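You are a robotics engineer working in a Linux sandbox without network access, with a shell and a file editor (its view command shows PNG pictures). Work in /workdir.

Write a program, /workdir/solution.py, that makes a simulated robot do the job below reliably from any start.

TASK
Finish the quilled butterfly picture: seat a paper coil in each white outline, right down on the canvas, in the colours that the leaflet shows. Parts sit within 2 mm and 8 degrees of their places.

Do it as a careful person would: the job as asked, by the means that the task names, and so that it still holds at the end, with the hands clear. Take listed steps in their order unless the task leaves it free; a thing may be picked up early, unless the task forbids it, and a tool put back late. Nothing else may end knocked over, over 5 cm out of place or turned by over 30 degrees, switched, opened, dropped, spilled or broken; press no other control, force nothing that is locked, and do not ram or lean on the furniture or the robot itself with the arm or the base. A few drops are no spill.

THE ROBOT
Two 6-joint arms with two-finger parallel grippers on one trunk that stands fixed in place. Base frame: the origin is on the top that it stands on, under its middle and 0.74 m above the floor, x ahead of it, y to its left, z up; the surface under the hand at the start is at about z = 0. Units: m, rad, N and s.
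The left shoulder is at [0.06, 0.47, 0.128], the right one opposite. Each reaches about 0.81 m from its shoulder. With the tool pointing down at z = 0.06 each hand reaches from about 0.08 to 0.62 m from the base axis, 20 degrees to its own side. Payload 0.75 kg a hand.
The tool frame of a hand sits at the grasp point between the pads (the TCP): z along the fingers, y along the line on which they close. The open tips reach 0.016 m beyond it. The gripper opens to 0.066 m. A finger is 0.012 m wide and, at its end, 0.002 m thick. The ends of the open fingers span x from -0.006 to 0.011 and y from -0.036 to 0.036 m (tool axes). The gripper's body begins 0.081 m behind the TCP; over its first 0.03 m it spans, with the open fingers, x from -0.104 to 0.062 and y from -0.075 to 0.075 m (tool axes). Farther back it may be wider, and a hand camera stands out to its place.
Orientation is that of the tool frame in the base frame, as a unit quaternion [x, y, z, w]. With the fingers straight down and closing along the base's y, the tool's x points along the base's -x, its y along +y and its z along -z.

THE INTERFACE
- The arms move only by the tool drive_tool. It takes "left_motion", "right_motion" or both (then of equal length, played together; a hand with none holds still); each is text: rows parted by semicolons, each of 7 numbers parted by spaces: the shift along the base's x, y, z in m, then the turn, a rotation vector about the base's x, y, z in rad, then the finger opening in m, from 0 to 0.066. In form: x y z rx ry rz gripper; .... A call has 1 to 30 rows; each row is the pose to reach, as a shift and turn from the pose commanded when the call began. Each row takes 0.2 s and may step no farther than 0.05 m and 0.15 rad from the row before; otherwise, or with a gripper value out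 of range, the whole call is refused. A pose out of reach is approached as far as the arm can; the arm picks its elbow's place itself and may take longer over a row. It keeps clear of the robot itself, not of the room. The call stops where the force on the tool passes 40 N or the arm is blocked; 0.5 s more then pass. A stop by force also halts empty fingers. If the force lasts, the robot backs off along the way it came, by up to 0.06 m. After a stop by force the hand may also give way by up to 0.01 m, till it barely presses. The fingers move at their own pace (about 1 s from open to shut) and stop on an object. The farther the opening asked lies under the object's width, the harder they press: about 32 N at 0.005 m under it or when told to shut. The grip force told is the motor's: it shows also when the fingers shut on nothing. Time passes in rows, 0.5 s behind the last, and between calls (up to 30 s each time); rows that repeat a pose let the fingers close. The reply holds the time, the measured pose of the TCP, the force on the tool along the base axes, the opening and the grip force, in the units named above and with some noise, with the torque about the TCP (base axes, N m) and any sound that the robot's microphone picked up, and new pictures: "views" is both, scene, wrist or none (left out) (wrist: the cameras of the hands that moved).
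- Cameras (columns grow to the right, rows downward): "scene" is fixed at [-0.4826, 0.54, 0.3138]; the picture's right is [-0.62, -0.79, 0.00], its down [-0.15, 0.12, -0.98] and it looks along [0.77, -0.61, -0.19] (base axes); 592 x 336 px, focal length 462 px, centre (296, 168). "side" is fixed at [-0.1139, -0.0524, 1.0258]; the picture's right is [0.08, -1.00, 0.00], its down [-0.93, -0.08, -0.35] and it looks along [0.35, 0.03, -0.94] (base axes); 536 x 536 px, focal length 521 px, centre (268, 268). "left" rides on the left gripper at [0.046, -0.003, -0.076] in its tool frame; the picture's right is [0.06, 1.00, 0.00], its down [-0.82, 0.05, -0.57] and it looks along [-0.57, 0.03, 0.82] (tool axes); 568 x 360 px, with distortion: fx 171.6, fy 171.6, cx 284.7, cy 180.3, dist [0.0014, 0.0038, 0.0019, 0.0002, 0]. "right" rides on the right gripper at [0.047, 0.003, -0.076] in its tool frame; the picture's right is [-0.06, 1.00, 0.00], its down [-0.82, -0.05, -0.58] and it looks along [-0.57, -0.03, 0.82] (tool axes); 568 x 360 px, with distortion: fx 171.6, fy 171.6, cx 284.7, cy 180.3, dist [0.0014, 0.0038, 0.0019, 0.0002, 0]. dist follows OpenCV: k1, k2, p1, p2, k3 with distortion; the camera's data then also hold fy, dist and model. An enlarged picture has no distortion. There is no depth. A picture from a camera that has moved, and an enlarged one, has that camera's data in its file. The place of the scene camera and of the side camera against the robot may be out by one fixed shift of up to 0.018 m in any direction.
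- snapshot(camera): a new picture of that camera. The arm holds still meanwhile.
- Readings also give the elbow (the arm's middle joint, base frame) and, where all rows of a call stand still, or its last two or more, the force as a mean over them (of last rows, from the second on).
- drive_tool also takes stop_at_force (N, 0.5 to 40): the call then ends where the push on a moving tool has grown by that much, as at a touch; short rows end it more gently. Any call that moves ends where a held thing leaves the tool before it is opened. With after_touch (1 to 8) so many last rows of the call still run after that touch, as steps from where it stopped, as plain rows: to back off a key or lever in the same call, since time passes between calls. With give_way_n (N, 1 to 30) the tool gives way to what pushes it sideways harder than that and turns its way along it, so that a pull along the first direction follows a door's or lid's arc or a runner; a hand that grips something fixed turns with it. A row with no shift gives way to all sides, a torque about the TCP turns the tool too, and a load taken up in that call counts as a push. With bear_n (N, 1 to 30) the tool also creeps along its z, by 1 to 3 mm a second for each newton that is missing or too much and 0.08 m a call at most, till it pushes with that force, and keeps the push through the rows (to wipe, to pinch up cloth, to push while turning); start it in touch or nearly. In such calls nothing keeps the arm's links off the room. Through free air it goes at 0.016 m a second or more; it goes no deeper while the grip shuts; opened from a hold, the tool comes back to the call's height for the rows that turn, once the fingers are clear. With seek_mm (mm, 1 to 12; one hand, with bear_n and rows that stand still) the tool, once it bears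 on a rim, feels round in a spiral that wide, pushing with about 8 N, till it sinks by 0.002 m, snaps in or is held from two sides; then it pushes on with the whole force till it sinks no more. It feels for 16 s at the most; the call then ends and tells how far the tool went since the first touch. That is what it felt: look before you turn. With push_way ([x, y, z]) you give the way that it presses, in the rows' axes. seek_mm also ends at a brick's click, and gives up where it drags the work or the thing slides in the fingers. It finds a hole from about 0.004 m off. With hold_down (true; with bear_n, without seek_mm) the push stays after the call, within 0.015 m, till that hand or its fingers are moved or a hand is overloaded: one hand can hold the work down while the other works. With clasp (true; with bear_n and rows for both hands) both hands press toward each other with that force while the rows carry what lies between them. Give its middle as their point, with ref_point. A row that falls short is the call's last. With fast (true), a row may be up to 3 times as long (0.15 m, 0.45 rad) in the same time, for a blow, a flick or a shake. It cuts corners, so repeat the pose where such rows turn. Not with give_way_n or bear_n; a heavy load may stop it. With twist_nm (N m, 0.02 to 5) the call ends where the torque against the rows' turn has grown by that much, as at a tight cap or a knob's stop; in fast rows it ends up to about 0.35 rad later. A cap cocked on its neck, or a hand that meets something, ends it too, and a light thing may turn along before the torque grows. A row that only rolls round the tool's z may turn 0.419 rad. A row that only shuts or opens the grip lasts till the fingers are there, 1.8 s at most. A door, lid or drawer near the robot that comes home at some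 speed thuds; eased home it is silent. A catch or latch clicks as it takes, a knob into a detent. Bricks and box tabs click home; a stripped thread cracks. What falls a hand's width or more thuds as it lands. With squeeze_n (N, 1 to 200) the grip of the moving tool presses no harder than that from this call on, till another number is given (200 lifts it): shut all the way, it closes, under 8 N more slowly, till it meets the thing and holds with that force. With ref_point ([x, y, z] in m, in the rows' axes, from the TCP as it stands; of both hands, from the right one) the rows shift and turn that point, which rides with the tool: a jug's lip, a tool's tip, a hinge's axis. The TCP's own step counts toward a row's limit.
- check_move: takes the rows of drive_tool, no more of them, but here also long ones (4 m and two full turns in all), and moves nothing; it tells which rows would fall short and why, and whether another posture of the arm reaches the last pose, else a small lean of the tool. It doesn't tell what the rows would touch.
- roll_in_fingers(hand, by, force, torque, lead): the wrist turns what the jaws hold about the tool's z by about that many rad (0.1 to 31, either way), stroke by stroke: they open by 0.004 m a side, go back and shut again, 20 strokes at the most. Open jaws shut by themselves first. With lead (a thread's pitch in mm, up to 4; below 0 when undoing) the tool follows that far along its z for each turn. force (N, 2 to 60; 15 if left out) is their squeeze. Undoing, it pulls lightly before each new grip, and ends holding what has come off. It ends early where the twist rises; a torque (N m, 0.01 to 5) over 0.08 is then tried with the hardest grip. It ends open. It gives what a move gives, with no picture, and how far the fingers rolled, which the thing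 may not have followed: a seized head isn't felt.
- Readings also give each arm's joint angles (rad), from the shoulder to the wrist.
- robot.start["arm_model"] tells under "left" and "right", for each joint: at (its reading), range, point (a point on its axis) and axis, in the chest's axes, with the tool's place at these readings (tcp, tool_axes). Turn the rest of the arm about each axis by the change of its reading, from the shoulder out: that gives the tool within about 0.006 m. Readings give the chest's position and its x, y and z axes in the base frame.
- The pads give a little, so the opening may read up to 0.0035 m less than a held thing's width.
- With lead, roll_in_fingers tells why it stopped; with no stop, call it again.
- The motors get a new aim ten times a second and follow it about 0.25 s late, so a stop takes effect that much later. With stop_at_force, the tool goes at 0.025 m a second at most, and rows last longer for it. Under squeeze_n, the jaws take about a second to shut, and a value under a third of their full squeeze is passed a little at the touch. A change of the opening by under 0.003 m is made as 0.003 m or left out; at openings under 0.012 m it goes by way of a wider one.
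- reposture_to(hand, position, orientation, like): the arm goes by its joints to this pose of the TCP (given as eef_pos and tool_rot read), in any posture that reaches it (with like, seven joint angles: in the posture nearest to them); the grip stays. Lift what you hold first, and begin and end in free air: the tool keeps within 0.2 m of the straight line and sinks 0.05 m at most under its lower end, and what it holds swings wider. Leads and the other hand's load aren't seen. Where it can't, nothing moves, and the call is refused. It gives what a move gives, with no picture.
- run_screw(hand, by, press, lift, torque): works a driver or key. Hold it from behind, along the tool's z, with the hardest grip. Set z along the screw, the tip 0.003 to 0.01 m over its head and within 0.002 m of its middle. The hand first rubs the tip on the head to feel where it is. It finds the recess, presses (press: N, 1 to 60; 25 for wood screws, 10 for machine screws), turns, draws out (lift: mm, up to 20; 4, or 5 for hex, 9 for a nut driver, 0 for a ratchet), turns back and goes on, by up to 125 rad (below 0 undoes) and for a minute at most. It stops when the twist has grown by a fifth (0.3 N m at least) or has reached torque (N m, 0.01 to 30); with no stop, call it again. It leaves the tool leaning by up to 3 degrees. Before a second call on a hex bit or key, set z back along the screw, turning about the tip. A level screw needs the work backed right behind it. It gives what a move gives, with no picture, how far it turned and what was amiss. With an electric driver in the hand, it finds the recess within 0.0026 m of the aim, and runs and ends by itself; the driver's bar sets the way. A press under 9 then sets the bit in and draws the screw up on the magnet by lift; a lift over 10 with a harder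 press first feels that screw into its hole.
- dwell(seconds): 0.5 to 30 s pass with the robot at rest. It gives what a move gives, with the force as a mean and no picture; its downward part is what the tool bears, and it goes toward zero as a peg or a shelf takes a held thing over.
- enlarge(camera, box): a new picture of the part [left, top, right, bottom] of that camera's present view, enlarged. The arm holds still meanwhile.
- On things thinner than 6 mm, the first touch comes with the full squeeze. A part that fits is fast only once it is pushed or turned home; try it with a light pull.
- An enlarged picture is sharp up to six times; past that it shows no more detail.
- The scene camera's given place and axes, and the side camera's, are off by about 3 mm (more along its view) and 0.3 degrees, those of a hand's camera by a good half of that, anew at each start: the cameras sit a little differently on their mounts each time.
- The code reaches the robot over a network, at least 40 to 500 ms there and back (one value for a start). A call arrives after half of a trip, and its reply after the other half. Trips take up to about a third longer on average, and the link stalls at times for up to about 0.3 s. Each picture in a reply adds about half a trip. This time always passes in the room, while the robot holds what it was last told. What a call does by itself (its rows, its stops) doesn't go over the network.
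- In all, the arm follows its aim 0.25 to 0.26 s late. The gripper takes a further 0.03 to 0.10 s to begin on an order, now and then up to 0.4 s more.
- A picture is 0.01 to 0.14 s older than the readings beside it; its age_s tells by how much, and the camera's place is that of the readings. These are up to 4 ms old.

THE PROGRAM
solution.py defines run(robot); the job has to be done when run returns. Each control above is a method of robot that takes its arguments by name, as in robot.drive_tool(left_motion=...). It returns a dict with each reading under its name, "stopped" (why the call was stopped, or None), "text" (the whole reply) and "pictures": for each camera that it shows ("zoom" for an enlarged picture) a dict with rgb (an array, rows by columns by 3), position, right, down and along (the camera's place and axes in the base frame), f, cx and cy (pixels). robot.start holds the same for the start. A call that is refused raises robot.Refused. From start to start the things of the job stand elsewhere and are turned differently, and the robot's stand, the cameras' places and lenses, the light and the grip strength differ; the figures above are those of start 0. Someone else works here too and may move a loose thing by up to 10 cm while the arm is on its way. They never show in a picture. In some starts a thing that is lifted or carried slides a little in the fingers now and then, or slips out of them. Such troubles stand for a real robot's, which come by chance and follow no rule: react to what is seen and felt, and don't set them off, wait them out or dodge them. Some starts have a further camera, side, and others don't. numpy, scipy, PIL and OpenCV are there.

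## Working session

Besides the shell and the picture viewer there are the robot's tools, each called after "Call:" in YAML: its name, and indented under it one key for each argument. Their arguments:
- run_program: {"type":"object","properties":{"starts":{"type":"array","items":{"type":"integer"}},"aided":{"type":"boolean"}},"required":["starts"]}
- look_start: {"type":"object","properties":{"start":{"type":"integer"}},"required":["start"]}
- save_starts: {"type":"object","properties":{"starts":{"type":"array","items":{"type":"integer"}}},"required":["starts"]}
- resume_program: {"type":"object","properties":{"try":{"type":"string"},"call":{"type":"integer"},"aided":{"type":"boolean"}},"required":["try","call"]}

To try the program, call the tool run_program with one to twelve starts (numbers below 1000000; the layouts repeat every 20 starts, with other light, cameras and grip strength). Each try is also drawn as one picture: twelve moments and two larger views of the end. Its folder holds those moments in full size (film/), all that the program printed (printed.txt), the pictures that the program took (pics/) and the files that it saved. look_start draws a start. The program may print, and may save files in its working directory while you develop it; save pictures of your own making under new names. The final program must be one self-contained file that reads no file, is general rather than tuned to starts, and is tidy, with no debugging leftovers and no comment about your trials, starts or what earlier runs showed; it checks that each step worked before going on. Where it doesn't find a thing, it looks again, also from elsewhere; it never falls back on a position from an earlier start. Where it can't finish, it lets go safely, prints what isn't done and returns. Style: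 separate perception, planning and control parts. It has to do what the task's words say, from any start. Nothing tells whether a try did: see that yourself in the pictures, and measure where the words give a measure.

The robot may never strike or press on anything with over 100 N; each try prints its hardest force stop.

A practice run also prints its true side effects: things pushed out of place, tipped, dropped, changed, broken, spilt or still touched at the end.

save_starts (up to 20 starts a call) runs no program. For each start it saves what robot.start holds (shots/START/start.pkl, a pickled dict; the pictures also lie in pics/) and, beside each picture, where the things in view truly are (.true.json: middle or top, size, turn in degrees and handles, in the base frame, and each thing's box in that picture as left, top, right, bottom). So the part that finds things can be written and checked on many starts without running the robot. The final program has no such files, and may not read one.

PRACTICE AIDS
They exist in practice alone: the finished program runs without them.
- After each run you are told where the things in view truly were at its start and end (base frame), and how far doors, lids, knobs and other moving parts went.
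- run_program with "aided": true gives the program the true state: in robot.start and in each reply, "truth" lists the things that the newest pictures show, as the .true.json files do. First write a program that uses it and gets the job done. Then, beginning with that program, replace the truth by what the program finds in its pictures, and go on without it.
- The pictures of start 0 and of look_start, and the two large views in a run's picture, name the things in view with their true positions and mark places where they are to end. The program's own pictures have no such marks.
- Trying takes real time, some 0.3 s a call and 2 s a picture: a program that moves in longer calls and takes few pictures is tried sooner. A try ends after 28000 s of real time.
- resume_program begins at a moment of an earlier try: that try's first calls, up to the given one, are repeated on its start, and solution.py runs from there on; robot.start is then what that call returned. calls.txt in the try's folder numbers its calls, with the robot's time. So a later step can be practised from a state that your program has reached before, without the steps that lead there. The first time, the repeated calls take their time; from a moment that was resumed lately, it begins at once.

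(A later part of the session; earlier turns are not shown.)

```bash
cd /workdir && cat src/c2_scene.py src/d_plan.py
```

```text
# ======================================================================================================
# What is known of the table
# ======================================================================================================

@dataclass(eq=False)
class Outline:
    kind: Kind
    pose: np.ndarray
    colour: str = None
    coil: Coil = None

    def takes(self, coil):
        return (coil.kind, coil.colour) == (self.kind, self.colour)


@dataclass
class Scene:
    calibration: Calibration
    outlines: list = field(default_factory=lambda: [Outline(kind, pose) for kind, pose in PATTERN])
    coils: list = field(default_factory=list)
    lost: list = field(default_factory=list)
    leaflet: np.ndarray = None

    def place_of(self, outline):
        return self.calibration.canvas @ outline.pose

    def wanted(self):
        return {(outline.kind, outline.colour) for outline in self.outlines}

    def seated(self):
        return [outline.coil for outline in self.outlines if outline.coil]

    def loose(self):
        return [coil for coil in self.coils if coil not in self.seated()]

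    def open_outlines(self):
        return [outline for outline in self.outlines if not outline.coil]

    def lacking(self):
        """The open outlines for which no coil is known."""
        spare, lacking = self.loose(), []
        for outline in self.open_outlines():
            coil = next((coil for coil in spare if outline.takes(coil)), None)
            spare.remove(coil) if coil else lacking.append(outline)
        return lacking

    def lose(self, coil):
        if coil in self.coils:
            self.coils.remove(coil)
        self.lost.append(coil)

    def losses(self, coil):
        """How often a coil like this one was missed at its place."""
        return sum(lost.colour == coil.colour and norm(lost.middle - coil.middle) < 0.015 for lost in self.lost)

    def is_covered(self, outline, spare):
        """Whether a loose coil other than the spared one lies in the way of the outline."""
        rim = carry(self.place_of(outline), at_height(outline.kind.body.points, 0.0))
        return any(coil.distance(rim).min() < 1 * MM for coil in self.loose() if coil is not spare)

    def is_on_table(self, point):
        """Whether a coil can lie at that point, since things farther off may have the colours of the paper too."""
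        local = carry(inverse(self.calibration.canvas), point)
        return norm(local[:2]) < WORK_RADIUS and local[1] < BACK_ROW[:, 1].min()

    def screens(self):
        return [] if self.leaflet is None else [carry(self.leaflet, LEAFLET_CORNERS)]

    def tops(self):
        """The parts of the coils that rise over the walls of the outlines."""
        parts = [(coil, np.clip(WALL_TOP + 3 * MM - coil.pose[2, 3], 0.0, COIL_HEIGHT)) for coil in self.coils]
        return [carry(coil.pose, replace(coil.kind.body, foot=foot).corners()) for coil, foot in parts]

    def update(self, view):
        """Takes in the coils that the view shows, and forgets loose ones that are no longer where they were.

        At a place where a coil was missed before, it takes a closer look than this to believe in one."""
        confirmed = []
        for seen in find_coils(view, self.wanted(), self.ground, self.screens()):
            known = next((coil for coil in self.coils if (coil.kind, coil.colour) == (seen.kind, seen.colour)
                          and norm(coil.middle - seen.middle) < 0.022), None)
            if known is None and self.is_on_table(seen.middle) and not self.losses(seen):
                self.coils.append(seen)
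            elif known in self.loose() and seen.doubt < 1.5 * known.doubt:
                known.pose, known.doubt = seen.pose, seen.doubt
            confirmed.append(known or seen)
        for coil in self.loose():
            if (coil not in confirmed and view.pixel_size(coil.middle) < 1.2 * MM and view.shows(coil.corners()).all()
                    and not shows_paper(view, coil)):
                self.coils.remove(coil)

    def unknown_patches(self, view, colour):
        """The patches of that colour which no known coil explains."""
        known = self.screens() + [coil.corners() for coil in self.coils if coil.colour == colour]
        paper = (likeness_to(view, colour) > 0.2) | (orange_glare(view) & (colour == 'orange'))
        patches = find_patches(view, paper & ~view.fingers & ~view.shadow(known, 2 * MM), self.ground)
        return [patch for patch in patches if self.is_on_table(patch.point) and patch.is_solid()]

    def strays(self, view):
        """What may be lacking coils in the view, though they do not show their usual shape."""
        strays = [Coil(kind, colour, pose_about(kind, patch.point))
                  for kind, colour in {(outline.kind, outline.colour) for outline in self.lacking()}
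                  for patch in self.unknown_patches(view, colour)]
        return [stray for stray in strays if self.losses(stray) < 4]

    def take_in(self, stray, above, aside):
        """Enters a stray, lying flat or toppled, if two close views show a body there. Tells whether they do."""
        patches = [min(self.unknown_patches(view, stray.colour), key=lambda patch: norm(patch.point - stray.middle),
                       default=None) for view in (above, aside)]
        pose = triangulate(stray.kind, *patches) if all(patches) else None
        if pose is None:
            return False
        ground = self.ground(replace(stray, pose=pose).middle)
        if not -5.5 * MM < pose[2, 3] - ground < 2 * COIL_HEIGHT:
            return False
        stray.pose = levelled(pose, ground + STANDING_RISE) if pose[2, 3] - ground < 8 * MM else pose
        stray.failures = self.losses(stray)
        stray.toppled = not self.locate(aside, stray)
        self.coils.append(stray)
        return True

    def locate(self, view, coil):
        """Updates a loose coil from a close view, and tells whether the view shows it.

        It may have been turned, or have tipped on a wall. Seen too flat for its spiral, it is known by its edges."""
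        seen = replace(coil)
        if not follow_coil(view, seen, spreads(8 * MM, 1 * MM, SLIGHT_TILT, 0.19),
                           spreads(0.02, 2 * MM, SLIGHT_TILT, np.pi), spreads(0.012, 5 * MM, 0.37, 0.37)):
            if unit(view.eye - coil.middle)[2] > 0.57:
                return False
            alike = [other.corners() for other in self.coils if other is not coil and other.colour == coil.colour]
            fit = fit_coil(view, coil, spreads(6 * MM, 0.5 * MM, 0.005, 0.15), 6 * MM, alike)
            print('    edges', fit and (fit.visible, round(fit.share, 2)), fit and offset(coil.pose, fit.pose) * U)  #D
            STAT.append('e')  #D
            if fit is None:
                return False
            seen.pose = fit.pose
        if any(norm(other.middle - seen.middle) < 0.012 for other in self.coils if other is not coil):
            return False
        coil.pose = seen.pose if tilt_of(seen.pose) > 0.12 else levelled(seen.pose, seen.middle[2] - COIL_HEIGHT / 2)
        coil.doubt, coil.toppled = 0.0, False
        return True

    def canvas_in(self, view, expected):
        """The canvas as this view shows it, since it has play in its frame and the calibration is not exact."""
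        fit = fit_canvas(view, expected, spreads(1.5 * MM, 1 * MM, 0.004, 0.004), 2.5 * MM, self.tops(), 12)
        note('canvas', before=expected, pose=fit and fit.pose, bodies=self.tops())  #D
        print('    canvas', fit and (fit.visible, round(fit.share, 2)), fit and offset(expected @ inverse(fit.pose) @ rigid(fit.pivot), rigid(fit.pivot)) * U)  #D
        if not fit: STAT.append('c')  #D
        return fit.pose if fit else expected

    def check_seat(self, view, canvas, outline, coil):
        """Enters the coil as seated, and tells so, if the view shows it in the outline of a canvas at that pose."""
        goal = canvas @ outline.pose
        seen = replace(coil, pose=goal)
        if not (follow_coil(view, seen, spreads(5 * MM, 3 * MM, SLIGHT_TILT, 0.05)) and looks_seated(view, seen, goal)):
            return False
        outline.coil, coil.pose = coil, self.place_of(outline)
        return True

    def ground(self, point):
        """The height of the table, the frame or the canvas under the point."""
        canvas = self.calibration.canvas
        beyond = (np.abs(carry(inverse(canvas), point)[:2]) - CANVAS_SIZE / 2).max()
        return canvas[2, 3] + (CANVAS_TOP if beyond < 0 else FRAME_TOP if beyond < FRAME_WIDTH else 0.0)

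    def fixtures(self):
        """The canvas and its frame, the back of the table and the leaflet as solids."""
        if not any(self.calibration.sightings.values()):
            return []
        half, outer = CANVAS_SIZE / 2, CANVAS_SIZE / 2 + FRAME_WIDTH
        boxes = [box_corners((-half[0], half[0]), (-half[1], half[1]), (0.0, CANVAS_TOP)),
                 box_corners((-outer[0], outer[0]), (-outer[1], outer[1]), (0.0, FRAME_TOP)), BACK_ROW, BACK_WALL]
        solids = [solid(carry(self.calibration.canvas, box)) for box in boxes]
        return solids + ([] if self.leaflet is None else [solid(carry(self.leaflet, LEAFLET_CORNERS))])

    def free_spots(self, coil):
        """Places on the table or on the bare canvas with room for the coil and the fingers, from the middle out."""
        spots = table_grid((0.1, -0.35), (0.5, 0.35), 0.01, 0.0).reshape(-1, 3)
        local = carry(inverse(self.calibration.canvas), spots)[:, :2]
        beyond = (np.abs(local) - CANVAS_SIZE / 2).max(1)
        walls = norm(local[:, None] - np.vstack([WALLS.points[::4], TRIMMINGS])).min(1)
        radius = 0.05 if coil.toppled else norm(coil.kind.body.points).max() + 4 * MM
        spots[:, 2] = np.where(beyond < 0, CANVAS_TOP, 0.0) + self.calibration.canvas[2, 3] * (beyond < 0)
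        free = np.where(beyond < 0, (walls > radius) & (beyond < -0.02), beyond > FRAME_WIDTH + radius)
        for faces in self.fixtures()[2:]:
            free &= distance_to(faces, spots) > radius + 0.01
        for other in self.coils:
            if other is not coil:
                free &= other.distance(spots + (0, 0, 0.005)) > radius + 0.006
        chosen = []
        for spot in spots[free][np.argsort(norm(spots[free, :2] - (0.27, 0.0)))]:
            if len(chosen) < 24 and all(norm(spot - other) > 0.045 for other in chosen):
                chosen.append(spot)
        return chosen


# ======================================================================================================
# Planning: what is in the way, and which postures are good
# ======================================================================================================

def solid(corners):
    """The faces of the convex hull of the corners, as rows of outward normal and offset."""
    return np.unique(ConvexHull(corners).equations.round(6), axis=0)


def post(foot, top, radius):
    ring = radius * at_height(heading(np.arange(10) * np.pi / 5), 0.0)
    return solid(np.vstack([ring + foot, ring + top]))


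def distance_to(faces, points):
    return (points @ faces[:, :3].T + faces[:, 3]).max(-1)


def along_edges(corners, count):
    """Points on the closed line through the corners."""
    corners = np.array(corners, float)
    return np.linspace(corners, np.roll(corners, -1, 0), count, endpoint=False).reshape(-1, 3)


TRUNK = [post((0, 0, -0.01), (0, 0, 0.085), 0.05), post((0, 0, 0.07), (-0.1, 0, 0.5), 0.028)]
HAND_BODY = np.vstack([
    along_edges([(-0.03, -0.075, -0.081), (0.03, -0.075, -0.081), (0.03, 0.075, -0.081), (-0.03, 0.075, -0.081)], 5),
    along_edges([(-0.104, -0.025, -0.085), (-0.06, -0.025, -0.081),
                 (-0.06, 0.025, -0.081), (-0.104, 0.025, -0.085)], 2),
    box_corners((0.04,), (-0.016, 0.0, 0.016), (-0.066,)), box_corners((0.062,), (-0.016, 0.0, 0.016), (-0.075, -0.11)),
    box_corners((-0.03, 0.03), (-0.075, 0.075), (-0.111,)), box_corners((-0.104,), (-0.025, 0.025), (-0.14,)),
    box_corners((-0.04, 0.04), (-0.04, 0.04), (-0.16, -0.23))])
FINGER = np.vstack([np.linspace((x0, y0, TIP_LENGTH), (x1, y1, -0.058), 7)
                    for x0, x1 in ((-0.005, -0.024), (0.007, 0.026)) for y0, y1 in ((0.0, 0.0), (0.002, 0.034))])
# The robot stops a hand short of its arm's foot: points of the hand, and how near to that foot each may come.
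GUARDED = np.array([(0.002, 0.005, 0.009), (0.001, 0.005, -0.047), (-0.003, 0.065, -0.134), (-0.011, 0.0, -0.148)])
GUARD_DISTANCES = np.array([0.12, 0.144, 0.152, 0.191])
ARM_FOOT_HEIGHT = 0.042
SWING_LIMITS = np.radians([-64.0, 76.2])
FOREARM_RADIUS = 0.04
TRAVEL_HEIGHT = 0.048
NO_WAY = 1e3


class Space:
    """Judges true postures of the arms against what stands on the table."""

    def __init__(self, scene, calibration):
        self.scene, self.calibration = scene, calibration

    def clearance(self, hand, q, opening, spare=None):
        """The least distance of the fingers, and of the rest of the hand and the forearm, from anything."""
        chain = self.calibration.chains[hand]
        tool, joints, _ = chain.frames(q)
        half = np.broadcast_to(opening, q.shape[:-1])[..., None, None] / 2 * (0, 1, 0)
        fingers = carry(tool, np.concatenate([FINGER + half, (FINGER + half) * (1, -1, 1)], -2))
        forearm = np.moveaxis(np.linspace(joints[..., 4, :], joints[..., 2, :], 6)[:4], 0, -2)
        points = np.concatenate([fingers, carry(tool, HAND_BODY), forearm], -2)
        x, y = chain.shoulder[:2]
        mount = [post((x, y, -0.01), (x, y, 0.012), 0.115), post((x, y, 0.0), (x, y, 0.2), 0.068)]
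        distance = points[..., 2].copy()
        for faces in TRUNK + mount + self.scene.fixtures():
            distance = np.minimum(distance, distance_to(faces, points))
        for coil in self.scene.coils:
            if coil is not spare:
                near = norm(points - coil.pose[:3, 3]) < 0.06
                distance[near] = np.minimum(distance[near], coil.distance(points[near]))
        distance[..., -4:] -= FOREARM_RADIUS
        return distance[..., :2 * len(FINGER)].min(-1), distance[..., 2 * len(FINGER):].min(-1)

    def strain(self, hand, q, slack=0.0):
        """A cost that grows toward the joints' limits and toward the stretched elbow and wrist."""
        chain = self.calibration.chains[hand]
        read = q - self.calibration.offsets(hand)
        room = np.minimum(read - chain.limits[:, 0], chain.limits[:, 1] - read)
        room[..., 0] = 8 * np.minimum(read[..., 0] - SWING_LIMITS[0], SWING_LIMITS[1] - read[..., 0]) + 0.08
        room[..., 2] = np.minimum(room[..., 2], read[..., 2] - 0.5)
        room[..., 4] = np.minimum(room[..., 4], read[..., 4] - 0.2)
        return np.where(room.min(-1) > 0.08 - slack, (np.clip(1 - room / 0.35, 0, 1) ** 2).sum(-1), NO_WAY)

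    def crowding(self, hand, q, opening):
        """A cost that grows toward the places at which the robot stops the hand short of the foot of its arm."""
        chain = self.calibration.chains[hand]
        foot = carry(inverse(chain.tool(q - self.calibration.offsets(hand))), [(*chain.shoulder[:2], ARM_FOOT_HEIGHT)])
        foot[..., 1] = np.abs(foot[..., 1])
        points = GUARDED + np.asarray(opening)[..., None, None] / 2 * np.outer((1, 1, 0, 0), (0, 1, 0))
        room = (norm(points - foot) - GUARD_DISTANCES).min(-1)
        return np.where(room > -8 * MM, 12 * np.clip(1 - room / 0.02, 0, None) ** 2, NO_WAY)

    def rate(self, hand, poses, opening, spare=None, margin=0.0, slack=0.0):
        """The posture for each tool pose, and its cost. margin asks for more room, slack for less from the limits."""
        q, reached = self.calibration.chains[hand].solve(poses)
        cost = np.where(reached, self.strain(hand, q, slack) + self.crowding(hand, q, opening), NO_WAY)
        fit = cost < NO_WAY
        fingers, body = self.clearance(hand, q[fit], np.broadcast_to(opening, fit.shape)[fit], spare)
        cost[fit] += np.where((fingers > 1 * MM + margin) & (body > 3 * MM + margin),
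                              4 * np.clip(1 - (body - margin) / 0.02, 0, 1) ** 2, NO_WAY)
        return q, cost

    def sweep(self, hand, first, last, count=10):
        """Postures from first to last, with the tool's height and its distance from the shoulder running evenly."""
        chain = self.calibration.chains[hand]
        q = np.linspace(first, last, count)
        tools = chain.tool(q)
        arms = tools[:, :2, 3] - chain.shoulder[:2]
        tools[:, :2, 3] = chain.shoulder[:2] + unit(arms) * np.linspace(norm(arms[0]), norm(arms[-1]), count)[:, None]
        tools[:, 2, 3] = np.linspace(tools[0, 2, 3], tools[-1, 2, 3], count)
        even, reached = chain.solve(tools, q)
        good = reached.all() and (self.strain(hand, even[1:-1]) < NO_WAY).all()
        return even if good else q

    def route(self, hand, first, last, opening, spare=None):
        """Postures that lead clear of everything from first to last, as well as can be."""
        chain = self.calibration.chains[hand]
        side = np.sign(chain.shoulder[1])
        hub = chain.solve(hand_pose(np.array([0.25, 0.22 * side, 0.13]), 0.0))[0]
        hub[5] = (first[5] + last[5]) / 2

        def lifted(q, height):
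            above, reached = chain.solve(raised(chain.tool(q), height), q)
            return above if reached else q

        ends = np.minimum(*self.clearance(hand, np.array([first, last]), opening, spare))
        wanted, best = min(0.015, ends.min() - 2 * MM), (-np.inf, None)
        for height, via in ((0.0, []), (0.03, []), (0.08, []), (0.0, [hub]), (0.06, [hub])):
            stops = [first] + ([lifted(first, height)] + via + [lifted(last, height)] if height else via) + [last]
            way = np.vstack([self.sweep(hand, a, b, int(np.abs(a - b).max() / 0.12) + 3)[1:]
                             for a, b in zip(stops, stops[1:])])
            clear = np.minimum(*self.clearance(hand, way, opening, spare)).min()
            if clear >= wanted and (self.crowding(hand, way, opening) < NO_WAY).all():
                return way
            best = max(best, (clear, way), key=lambda option: option[0])
        return best[1] if best[0] > 0 else None

    def viewpoints(self, hand, point, distance, yaw=None, lean=0.0, opening=FULL_OPENING, near=None):
        """Postures, best first, from which the hand camera sees the point clear of the fingers."""
        yaws, leans = (grid.ravel() for grid in np.meshgrid(np.arange(-12, 12) * np.pi / 12, np.arange(-3, 9) * 0.15))
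        sight = self.calibration.mount(hand)[:3, 3] + distance * np.array([-np.sin(0.11), 0.0, np.cos(0.11)])
        poses = np.array([hand_pose(point, *turn) for turn in zip(yaws, leans)]) @ rigid(-sight)
        q, cost = self.rate(hand, poses, opening, margin=0.02)
        cost += 6 * (leans - lean) ** 2
        if yaw is not None:
            cost += 2 * wrap(yaws - yaw) ** 2
        if near is not None:
            cost += 0.1 * np.abs(q - near).max(-1)
        return [q[i] for i in np.argsort(cost)[:5] if cost[i] < NO_WAY]


# ======================================================================================================
# Planning: grasps, and which coil goes where
# ======================================================================================================

@dataclass(eq=False)
class Grasp:
    """A way to hold a coil: the tool's pose in the coil's frame, and the opening that clears the coil."""
    grip: np.ndarray
    opening: float
    cost: float


def make_grasp(kind, yaw, lean, tip_height, cost, centred=False):
    """The pads meet the coil where it is widest, or at its middle; the fingers end tip_height over its foot."""
    middle = np.array([kind.centre if centred else 0.0, 0.0, 0.0])
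    grip = hand_pose(middle, yaw, lean) @ rigid((-0.001 - 0.005 * np.sin(lean), 0.0, 3.5 * MM - TIP_LENGTH))
    grip = raised(grip, tip_height - carry(grip, FINGER)[:, 2].min())
    span = 2 * np.abs(carry(inverse(grip), kind.body.corners())[:, 1]).max()
    return Grasp(grip, min(span + 0.013, FULL_OPENING), cost + 5 * lean ** 2)


def seating_grasps(kind):
    """Grasps that leave the lower half of the coil free to enter its outline."""
    leans = (-0.5, -0.4, -0.3, -0.15, 0.0, 0.15, 0.3, 0.4, 0.5)
    across = (0.0, np.pi) if kind.symmetry else np.arange(8) * np.pi / 4
    grasps = [make_grasp(kind, yaw, lean, 8.5 * MM, 0.0) for yaw in across for lean in leans]
    if kind.symmetry:
        lengthwise = (-np.pi / 2, np.pi / 2)
        grasps += [make_grasp(kind, yaw, lean, 8.5 * MM, 5.0, True) for yaw in lengthwise for lean in leans]
    return grasps


def fetching_grasps(kind):
    """Grasps that only have to bring a coil to a better place. Askew ones turn the coil as they close."""
    leans = np.r_[-0.6:0.61:0.15, 0.68:1.01:0.04]
    if not kind.symmetry:
        return [make_grasp(kind, yaw, lean, 5.5 * MM, 0.0) for yaw in np.arange(12) * np.pi / 6 for lean in leans]
    askew = np.arange(-4, 5) * (0.1 if kind is LEAF else 0.19)
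    return ([make_grasp(kind, side + turn, lean, 5.5 * MM, 8 * turn ** 2 * (3 if kind is LEAF else 1))
             for side in (0.0, np.pi) for turn in askew for lean in leans]
            + [make_grasp(kind, side + turn, lean, 5.5 * MM, 3.0 + 20 * turn ** 2, True)
               for side in (-np.pi / 2, np.pi / 2) for turn in (-0.15, 0.0, 0.15) for lean in leans])


def righting_grasps(kind):
    """Grasps across a toppled coil. The high and the narrow ones reach it between other coils."""
    grasps = [make_grasp(kind, yaw, lean, height * MM, 0.5 * (height - 5.5), True)
              for yaw in (0.0, np.pi) for lean in np.arange(-4, 7) * 0.15 for height in (5.5, 9.0, 12.5, 16.0)]
    return grasps + [replace(grasp, opening=COIL_HEIGHT + 8 * MM, cost=grasp.cost + 2) for grasp in grasps]


RIGHTING_GRASPS = {kind: righting_grasps(kind) for kind in KINDS}
SEATING_GRASPS = {kind: seating_grasps(kind) for kind in KINDS}
FETCHING_GRASPS = {kind: fetching_grasps(kind) for kind in KINDS}


@dataclass
class Move:
    """One hand takes a coil and sets it down at the goal, which is an outline or a place on the way to it."""
    cost: float
    coil: object
    hand: str
    grasp: Grasp
    goal: np.ndarray
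    outline: object = None


class Planner:
    RELAY_COST = 2.0

    def __init__(self, scene, space):
        self.scene, self.space = scene, space
        self.setbacks = {hand: [] for hand in HANDS}

    def avoid(self, hand, tool):
        """Makes tool poses like this one, at which something went wrong, cost more from now on."""
        self.setbacks[hand].append(tool)

    def costs(self, hand, grasps, poses, coil, release=False):
        """The cost of each grasp (rows) on the coil at each pose (columns), with room to rise from it."""
        tools = poses[None] @ np.array([grasp.grip for grasp in grasps])[:, None]
        openings = np.array([grasp.opening - release * 0.005 for grasp in grasps])[:, None]
        q, cost = self.space.rate(hand, tools, openings, coil)
        fit = cost < NO_WAY
        if fit.any():
            for tool in self.setbacks[hand]:
                change = offset(tool, tools[fit])
                cost[fit] += 5 * np.exp(-(norm(change[:, :3]) / 0.02) ** 2 - (norm(change[:, 3:]) / 0.3) ** 2)
            tools[..., 2, 3] += np.maximum(TRAVEL_HEIGHT - poses[:, 2, 3], 0.02)
            above, reached = self.space.calibration.chains[hand].solve(tools[fit], q[fit])
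            cost[fit] += np.where(reached, 0.5 * self.space.strain(hand, above), NO_WAY)
        return np.where(cost < NO_WAY / 2, cost, NO_WAY)

    def seatings(self, coil, outline):
        """For each hand, the cost of each seating grasp at the outline and the pose in which it seats the coil."""
        goals = self.scene.place_of(outline) @ coil.kind.equivalents
        grasps = SEATING_GRASPS[coil.kind]
        table = {}
        for hand in HANDS:
            cost = self.costs(hand, grasps, goals, coil, release=True)
            table[hand] = (cost.min(1) + [grasp.cost for grasp in grasps], goals[cost.argmin(1)])
        return table

    def direct_moves(self, coil, outline):
        grasps = SEATING_GRASPS[coil.kind]
        moves = []
        for hand, (seat, goals) in self.seatings(coil, outline).items():
            cost = seat + self.costs(hand, grasps, coil.pose[None], coil)[:, 0]
            moves += [Move(cost[i], coil, hand, grasps[i], goals[i], outline) for i in np.flatnonzero(cost < NO_WAY)]
        return sorted(moves, key=lambda move: move.cost)

    def free_poses(self, coil):
        """Poses at which the coil can be put down; where no place is free, it can stay at its own."""
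        own = (*coil.pose[:2, 3], self.scene.ground(coil.middle))
        return np.array([planar(x, y, yaw, z) for x, y, z in self.scene.free_spots(coil) or [own]
                         for yaw in np.arange(12) * np.pi / 6])

    def relay_moves(self, coil, outline):
        """Moves to a free place from which the coil can be seated, or failing that, to one nearer the middle."""
        poses = self.free_poses(coil)
        onward = 30 + 50 * norm(poses[:, :2, 3] - (0.27, 0.0))
        for hand, (seat, _) in self.seatings(coil, outline).items():
            best = [i for i in np.argsort(seat)[:4] if seat[i] < NO_WAY]
            if best:
                again = self.costs(hand, [SEATING_GRASPS[coil.kind][i] for i in best], poses, coil)
                onward = np.minimum(onward, (again + seat[best, None]).min(0))
        grasps = (RIGHTING_GRASPS if coil.toppled else FETCHING_GRASPS)[coil.kind]
        moves = []
        for hand in HANDS:
            take = self.costs(hand, grasps, coil.pose[None], coil)[:, 0] + [grasp.cost for grasp in grasps]
            best = [i for i in np.argsort(take)[:6] if take[i] < NO_WAY]
            if best:
                cost = self.costs(hand, [grasps[i] for i in best], poses, coil, release=True) + take[best, None]
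                cost += onward + self.RELAY_COST + 10 * poses[:, 2, 3] + norm(poses[:, :2, 3] - coil.pose[:2, 3])
                moves += [Move(row.min(), coil, hand, grasps[i], poses[row.argmin()])
                          for i, row in zip(best, cost) if row.min() < NO_WAY]
        return moves

    def resting_place(self, hand, grasp, coil):
        """A free place near the held coil at which the hand can put it down, or None."""
        poses = self.free_poses(coil)
        cost = self.costs(hand, [grasp], poses, coil, release=True)[0]
        cost += 10 * poses[:, 2, 3] + 5 * norm(poses[:, :2, 3] - coil.pose[:2, 3])
        return poses[cost.argmin()] if cost.min() < NO_WAY else None

    def next_move(self, coils, outlines):
        """Pairs coils with outlines and gives the best move for the pair that is easiest now, or None."""
        direct = {(i, j): [] if coil.toppled else self.direct_moves(coil, outline)
                  for i, coil in enumerate(coils) for j, outline in enumerate(outlines)
                  if outline.takes(coil) and not self.scene.is_covered(outline, coil)}
        costs = np.full((len(coils), len(outlines)), NO_WAY)
        for (i, j), moves in direct.items():
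            costs[i, j] = min(moves[0].cost if moves else NO_WAY, self.RELAY_COST + 1) + 10 * coils[i].failures
        pairs = [pair for pair in zip(*linear_sum_assignment(costs)) if pair in direct]
        for i, j in sorted(pairs, key=lambda pair: costs[pair] - 20 * coils[pair[0]].toppled):
            moves = direct[i, j]
            if not moves or moves[0].cost > self.RELAY_COST:
                moves = moves + self.relay_moves(coils[i], outlines[j])
            if moves:
                return min(moves, key=lambda move: move.cost)
        return None
```

```bash
cd /workdir && cat src/e_arm.py src/f_job.py src/dev.py
```

```text
# ======================================================================================================
# Control: one arm
# ======================================================================================================

def pose_read(reply, hand):
    return rigid(reply[hand + '_eef_pos'], Rotation.from_quat(reply[hand + '_tool_rot']).as_rotvec())


class Arm:
    """Moves one arm by joint angles as its motors read them. The aim is what the motors are told."""
    SAG = np.array([0.0, 3.3, 2.2, 0.0, 0.0, 0.0]) * 1e-3
    PLAY = np.array([2.0, 8.0, 4.0, 2.5, 4.0, 3.0]) * 1e-3
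    PLAY_PER_LOAD = np.array([0.0, 1.5, 1.2, 0.0, 0.0, 0.0]) * 1e-3
    SQUEEZE = 20.0

    def __init__(self, robot, hand, calibration):
        self.robot, self.hand, self.calibration = robot, hand, calibration
        self.chain = calibration.chains[hand]
        self.opening = FULL_OPENING
        self.read(robot.start)
        self.aim, self.adrift = self.q, False
        self.lens = robot.start['pictures'][hand]

    def read(self, reply):
        angles = np.array(reply[self.hand + '_joint angles'])[self.chain.used]
        self.q = self.chain.solve(pose_read(reply, self.hand), angles)[0]
        self.gap = reply[self.hand + '_finger_gap']
        self.reply = reply
        return reply

    @property
    def offsets(self):
        return self.calibration.offsets(self.hand)

    @property
    def tool(self):
        return self.chain.tool(self.q + self.offsets)

    def angles_for(self, pose, near=None):
        return self.chain.solve(pose, (self.q if near is None else near) + self.offsets)[0] - self.offsets

    def lag(self, q, way):
        """How far the aim has to lie beyond q for joints that move that way."""
        load = self.chain.gravity(q)
        return -self.SAG * load + way * (self.PLAY + self.PLAY_PER_LOAD * np.abs(load))

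    def reposture(self, aim):
        """Goes to an aim by the joints; unlike rows, this does not build on the aim before."""
        pose = self.chain.tool(aim)
        like = np.zeros(self.chain.count)
        like[self.chain.used] = aim
        self.read(self.robot.reposture_to(hand=self.hand, position=pose[:3, 3].tolist(), like=like.tolist(),
                                          orientation=Rotation.from_matrix(pose[:3, :3]).as_quat().tolist()))
        self.aim = aim

    def regain_aim(self):
        """After a call that was cut short the aim is not known exactly, until a reposture sets it anew."""
        self.aim = self.q + self.lag(self.q, 0)
        with suppress(self.robot.Refused):
            self.reposture(self.aim)
            self.adrift = False

    def play(self, aims, opening=None, **options):
        """Runs through the aims, one row each, and tells whether it got to the last."""
        self.opening = self.opening if opening is None else opening
        aims, cut = np.array(aims), False
        while len(aims) and not cut:
            rows = offset(self.chain.tool(self.aim), self.chain.tool(aims[:30]))
            rows = rows[:max(1, np.argmax(np.r_[norm(rows[:, 3:]) > 2.0, True]))]
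            text = ';'.join(' '.join('%.5f' % value for value in (*row, self.opening)) for row in rows)
            self.read(self.robot.drive_tool(**{self.hand + '_motion': text}, views='none', **options))
            self.aim, aims = aims[len(rows) - 1], aims[len(rows):]
            cut = bool(self.reply['stopped']) or 'out of reach' in self.reply['text']
            if cut: print('# CUT', ncall(), self.reply['stopped'], [l for l in self.reply['text'].split('\n') if 'out of reach' in l])  #D
        self.adrift = self.adrift or cut
        if self.adrift:
            self.regain_aim()
        return not cut

    def rows_to(self, aims, step=0.04):
        """The way through the aims, cut into rows that are short enough."""
        rows, last = [], self.aim
        for aim in aims:
            tools = self.chain.tool(np.linspace(last, aim, 9))
            way = offset(tools[:-1], tools[1:])
            count = int(8 * max(norm(way[:, :3]).max() / step, norm(way[:, 3:]).max() / 0.12)) + 1
            rows += list(np.linspace(last, aim, count + 1)[1:])
            last = aim
        return rows

    def follow(self, postures, step=0.04, opening=None, **options):
        """Runs through the postures, with sag and play allowed for."""
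        postures = np.array(postures)
        ways = np.clip(np.diff(np.vstack([self.q, postures]), axis=0) / 0.004, -1, 1)
        return self.play(self.rows_to(postures + self.lag(postures, ways), step), opening, **options)

    def go(self, goal, **options):
        """Takes the tool along a short straight line."""
        tool, postures = self.tool, [self.q]
        for part in (1 / 3, 2 / 3, 1.0):
            postures.append(self.angles_for(nudged(tool, part * offset(tool, goal), tool[:3, 3]), postures[-1]))
        return self.follow(postures[1:], **options)

    def shift(self, step):
        """Shifts the aim without turning it. The joints follow this most truly where they keep their direction."""
        parts = np.linspace(0, 1, int(norm(step) / 0.005) + 2)[1:]
        poses = np.array([rigid(part * step) for part in parts]) @ self.chain.tool(self.aim)
        return self.play(self.chain.solve(poses, self.aim)[0])

    def rise(self, height):
        return self.go(raised(self.tool, height))

    def grip(self, opening):
        self.play([self.aim] * 2, opening, squeeze_n=self.SQUEEZE)

    def look(self, point, width):
        """A view of the point that is about that wide there."""
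        local = carry(inverse(self.tool @ self.calibration.mount(self.hand)), point)
        scale, whole = self.lens['f'] / max(local[2], 0.02), np.flip(self.lens['rgb'].shape[:2])
        size = whole * np.clip(scale * width / whole[0], 1 / 6, 1.0)
        corner = np.clip((self.lens['cx'], self.lens['cy']) + scale * local[:2] - size / 2, 0, whole - size)
        box = np.round(np.r_[corner, corner + size]).astype(int).tolist()
        picture = self.robot.enlarge(camera=self.hand, box=box)['pictures']['zoom']
        return self.calibration.view(self.hand, picture, self.q, self.gap)


# ======================================================================================================
# Control: both arms, and looking round
# ======================================================================================================

SIDES = {'left': 1, 'right': -1}
# Distance, turn toward the arm's own side and lean of the views on which an arm is calibrated.
CALIBRATION_VIEWS = ((0.3, 0.0, 0.0), (0.2, -0.9, 0.0), (0.17, -2.0, 0.0), (0.17, -1.4, 0.45), (0.17, -0.3, 0.4),
                     (0.16, 0.8, 0.0))


class Unfinished(Exception):
    """The job cannot go on."""


def hand_for(point):
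    return 'left' if point[1] > 0 else 'right'


class Bench:
    """Moves the arms about the table, one at a time, and finds out what stands where."""
    MOST_SEARCH_VIEWS = 120

    def __init__(self, robot):
        start = robot.start
        self.calibration = Calibration(
            {hand: Chain(start, hand) for hand in HANDS},
            {hand: inverse(pose_read(start, hand)) @ camera_pose(start['pictures'][hand]) for hand in HANDS},
            {hand: Exposure(start['pictures'][hand]) for hand in HANDS})
        # The hands whose cameras can tell colours.
        self.eyes = [hand for hand in HANDS if not self.calibration.exposures[hand].dazzled] or list(HANDS)
        self.scene = Scene(self.calibration)
        self.space = Space(self.scene, self.calibration)
        self.arms = {hand: Arm(robot, hand, self.calibration) for hand in HANDS}
        self.active = None
        self.views_left = self.MOST_SEARCH_VIEWS

    def rest(self, arm):
        return arm.chain.solve(hand_pose(np.array([0.28, 0.42 * SIDES[arm.hand], 0.21]), 0.0))[0]

    def clear_the_middle(self):
        for arm in self.arms.values():
            arm.reposture(self.rest(arm))

    def park(self):
        if self.active:
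            self.travel(self.active, self.rest(self.active), FULL_OPENING)
        self.active = None

    def use(self, hand):
        if self.active is not self.arms[hand]:
            self.park()
        self.active = self.arms[hand]
        return self.active

    def travel(self, arm, q, opening=None, spare=None):
        """Takes the arm to the true posture by a clear way, and tells whether it got there."""
        way = self.space.route(arm.hand, arm.q + arm.offsets, q, arm.opening, spare)
        if way is None:
            return False
        return arm.follow(way - arm.offsets, opening=opening)

    def look_at(self, hand, point, distance, width, yaw=None, lean=0.0):
        """A view of the point from that distance, or None if the hand cannot get to one."""
        arm, point = self.use(hand), np.array(point, float)
        for q in self.space.viewpoints(hand, point, distance, yaw, lean, near=arm.q)[:2]:
            if self.travel(arm, q, FULL_OPENING):
                return arm.look(point, width)
        return None

    def find_canvas(self):
        """Looks along the middle of the table until most of the pattern is in one view."""
        for hand, x in ((hand, x) for x in (0.26, 0.18, 0.36) for hand in self.eyes):
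            point = np.array([x, 0.0, CANVAS_TOP])
            for _ in range(2):
                view = self.look_at(hand, point, 0.35, 0.6, 0.0)
                fit = view and sight_canvas(view, None)
                if not fit:
                    break
                if fit.share > 0.93 and view.shows(carry(fit.pose, at_height(WALLS.points, WALL_TOP))).mean() > 0.7:
                    self.calibration.add(view, fit)
                    return
                point = carry(fit.pose, (0.0, 0.0, CANVAS_TOP))
        raise Unfinished('the canvas was not found')

    def find_leaflet(self):
        """Reads the colours off the leaflet behind the canvas, and gives the view that showed it."""
        for hand, distance in ((hand, distance) for distance in (0.5, 0.56) for hand in self.eyes):
            if not self.calibration.sightings[hand]:
                self.sight(hand, *CALIBRATION_VIEWS[0])
            point = self.calibration.canvas[:3, 3] + (0.31, 0.03, 0.12)
            for _ in range(3):
                view = self.look_at(hand, point, distance, 0.9, -0.5 * SIDES[hand], 0.7)
                border = blue_print(view, self.calibration.canvas) if view else None
                if border is None:
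                    break
                reading = read_leaflet(view, border)
                if reading:
                    self.scene.leaflet = reading[0]
                    for outline, colour in zip(self.scene.outlines, reading[1]):
                        outline.colour = colour
                    return view
                point = view.cast((border.min(0) + border.max(0)) / 2, point[2])
        raise Unfinished('the leaflet could not be read')

    def sight(self, hand, distance, turn, lean):
        """Adds a view of the canvas to the calibration, and tells whether it was a good one."""
        point = self.calibration.canvas[:3, 3] + (0.0, 0.02 * SIDES[hand], CANVAS_TOP)
        view = self.look_at(hand, point, distance, 1.55 * distance, turn * SIDES[hand], lean)
        fit = view and sight_canvas(view, self.calibration.canvas)
        if not fit or fit.share < (0.75 if view.dazzled else 0.9):
            return False
        self.calibration.add(view, fit)
        return True

    def calibrate(self, hand):
        good = 0
        for stance in 2 * CALIBRATION_VIEWS:
            good += self.sight(hand, *stance)
            if good == len(CALIBRATION_VIEWS):
                break
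        if good < 3:
            raise Unfinished('the %s arm could not be calibrated' % hand)

    def survey(self, hand):
        """Views of the hand's half of the table."""
        views = [self.look_at(hand, (x, y * SIDES[hand], 0.0), 0.32, 0.66, 0.0)
                 for x, y in ((0.42, 0.25), (0.28, 0.25), (0.14, 0.25), (0.0, 0.2))]
        return [view for view in views if view]

    def prepare(self):
        """Finds the canvas, reads the leaflet, calibrates both arms and looks for the coils."""
        self.clear_the_middle()
        self.find_canvas()
        leaflet_view, views = self.find_leaflet(), []
        for hand in sorted(HANDS, key=lambda hand: hand != leaflet_view.hand):
            self.calibrate(hand)
            view = self.calibration.renew(leaflet_view)
            self.scene.leaflet = fit_leaflet(view, print_corners(view, blue_print(view, self.calibration.canvas)))
            views += self.survey(hand) if hand in self.eyes else []
        for view in views:
            self.scene.update(self.calibration.renew(view))

    def close_up(self, point, lean=0.45):
        """A close view of the point, by the hand in use if it can get a good one; else None."""
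        first = self.active.hand if self.active else hand_for(point)
        hands = sorted(HANDS, key=lambda hand: (hand not in self.eyes, hand != first))
        return next(filter(None, (self.look_at(hand, point, 0.16, 0.2, lean=lean) for hand in hands)), None)

    def find_again(self, coil):
        """Updates a loose coil from a close view, and tells whether it is there."""
        view = self.close_up(coil.middle)
        return view is not None and self.scene.locate(view, coil)

    def examine(self, stray):
        STAT.append('x')  #D
        self.views_left -= 2
        views = [self.close_up(stray.middle, lean) for lean in (-0.1, 0.6)]
        if not (all(views) and self.scene.take_in(stray, *views)):
            self.scene.lose(stray)

    def overview(self, point, turn):
        """A wide view of the point, by the hand on its side or, if that is dazzled, by the other from afar."""
        hand = hand_for(point)
        if hand in self.eyes:
            return self.look_at(hand, point, 0.28, 0.5, turn * SIDES[hand])
        yaw = (turn + np.pi / 2) * SIDES[hand]
        views = (self.look_at(self.eyes[0], point, distance, 0.5, yaw) for distance in (0.68, 0.52))
        return next(filter(None, views), None)

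    def look_round(self, point, turn=0.0):
        """Takes in what lies round the point."""
        view = self.overview((*point[:2], 0.0), turn)
        if view:
            self.scene.update(view)
            for stray in sorted(self.scene.strays(view), key=lambda stray: norm(stray.middle[:2] - point[:2])):
                if any(outline.takes(stray) for outline in self.scene.lacking()):
                    self.examine(stray)

    def search(self, near=None):
        """Looks again, first round the point and then everywhere, until a coil is known for each open outline."""
        stops = []
        if near is not None:
            stops += [(near + (shift, 0.0, 0.0), 0.0) for shift in (0.0, -0.1, 0.1)]
        for turn in (-0.6, 0.5):
            stops += [((x, y * side, 0.0), turn) for side in (1, -1) for y in (0.12, 0.38)
                      for x in (0.0, 0.13, 0.26, 0.39, 0.52)]
        for place, turn in stops:
            if self.scene.lacking() and self.views_left > 0 and self.scene.is_on_table(place):
                STAT.append('s')  #D
                self.views_left -= 1
                self.look_round(place, turn)

    def recheck(self):
        """Looks closely at each loose coil, and forgets those that aren't there."""
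        for coil in self.scene.loose():
            if not self.find_again(coil):
                self.scene.lose(coil)


# ---- development wrapper ----
import pickle as _pickle, traceback as _tb
np.set_printoptions(precision=2, suppress=True, linewidth=200)
U=np.array([1e3,1e3,1e3,57.3,57.3,57.3])
def show(T): return np.r_[T[:3,3]*1e3,np.degrees(turn_of(T))]
_LOG = []
STAT = []
def note(tag, **kw): _LOG.append(dict(tag=tag, **kw))
def ncall(): return sum('kw' in e for e in _LOG)
class _Logged:
    def __init__(s, robot): s._r = robot; s.start = robot.start; s.Refused = robot.Refused; _LOG.append(dict(tag='start', r=robot.start))
    def __getattr__(s, name):
        f = getattr(s._r, name)
        def call(**kw):
            r = f(**kw); _LOG.append(dict(tag=name, kw=kw, r=r)); return r
        return call
_look=Arm.look
def _look2(s,point,width):
    v=_look(s,point,width);note('look',h=s.hand,point=point,width=width,values=s.calibration.values.copy(),gains={h:e.gains.copy() for h,e in s.calibration.exposures.items()},q=v.q,gap=s.gap);return v
Arm.look=_look2
_play=Arm.play
def _play2(s,aims,*a,**k):
    q0,aim0=s.q,s.aim;ok=_play(s,aims,*a,**k);note('play',h=s.hand,q0=q0,aim0=aim0,aims=np.array(aims),q=s.q,aim=s.aim,ok=ok,opts=k);return ok
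Arm.play=_play2
_run = run
def run(robot):
    import sys,contextlib
    f=open('trace.txt','w')
    try:
        with contextlib.redirect_stdout(f): _run(_Logged(robot))
    finally:
        f.write('# '+' '.join(STAT)+' || %d calls\n'%ncall());f.close();print(''.join(l for l in open('trace.txt') if l.startswith(('#','Not done'))))
        _pickle.dump(_LOG, open('log.pkl', 'wb'))
```

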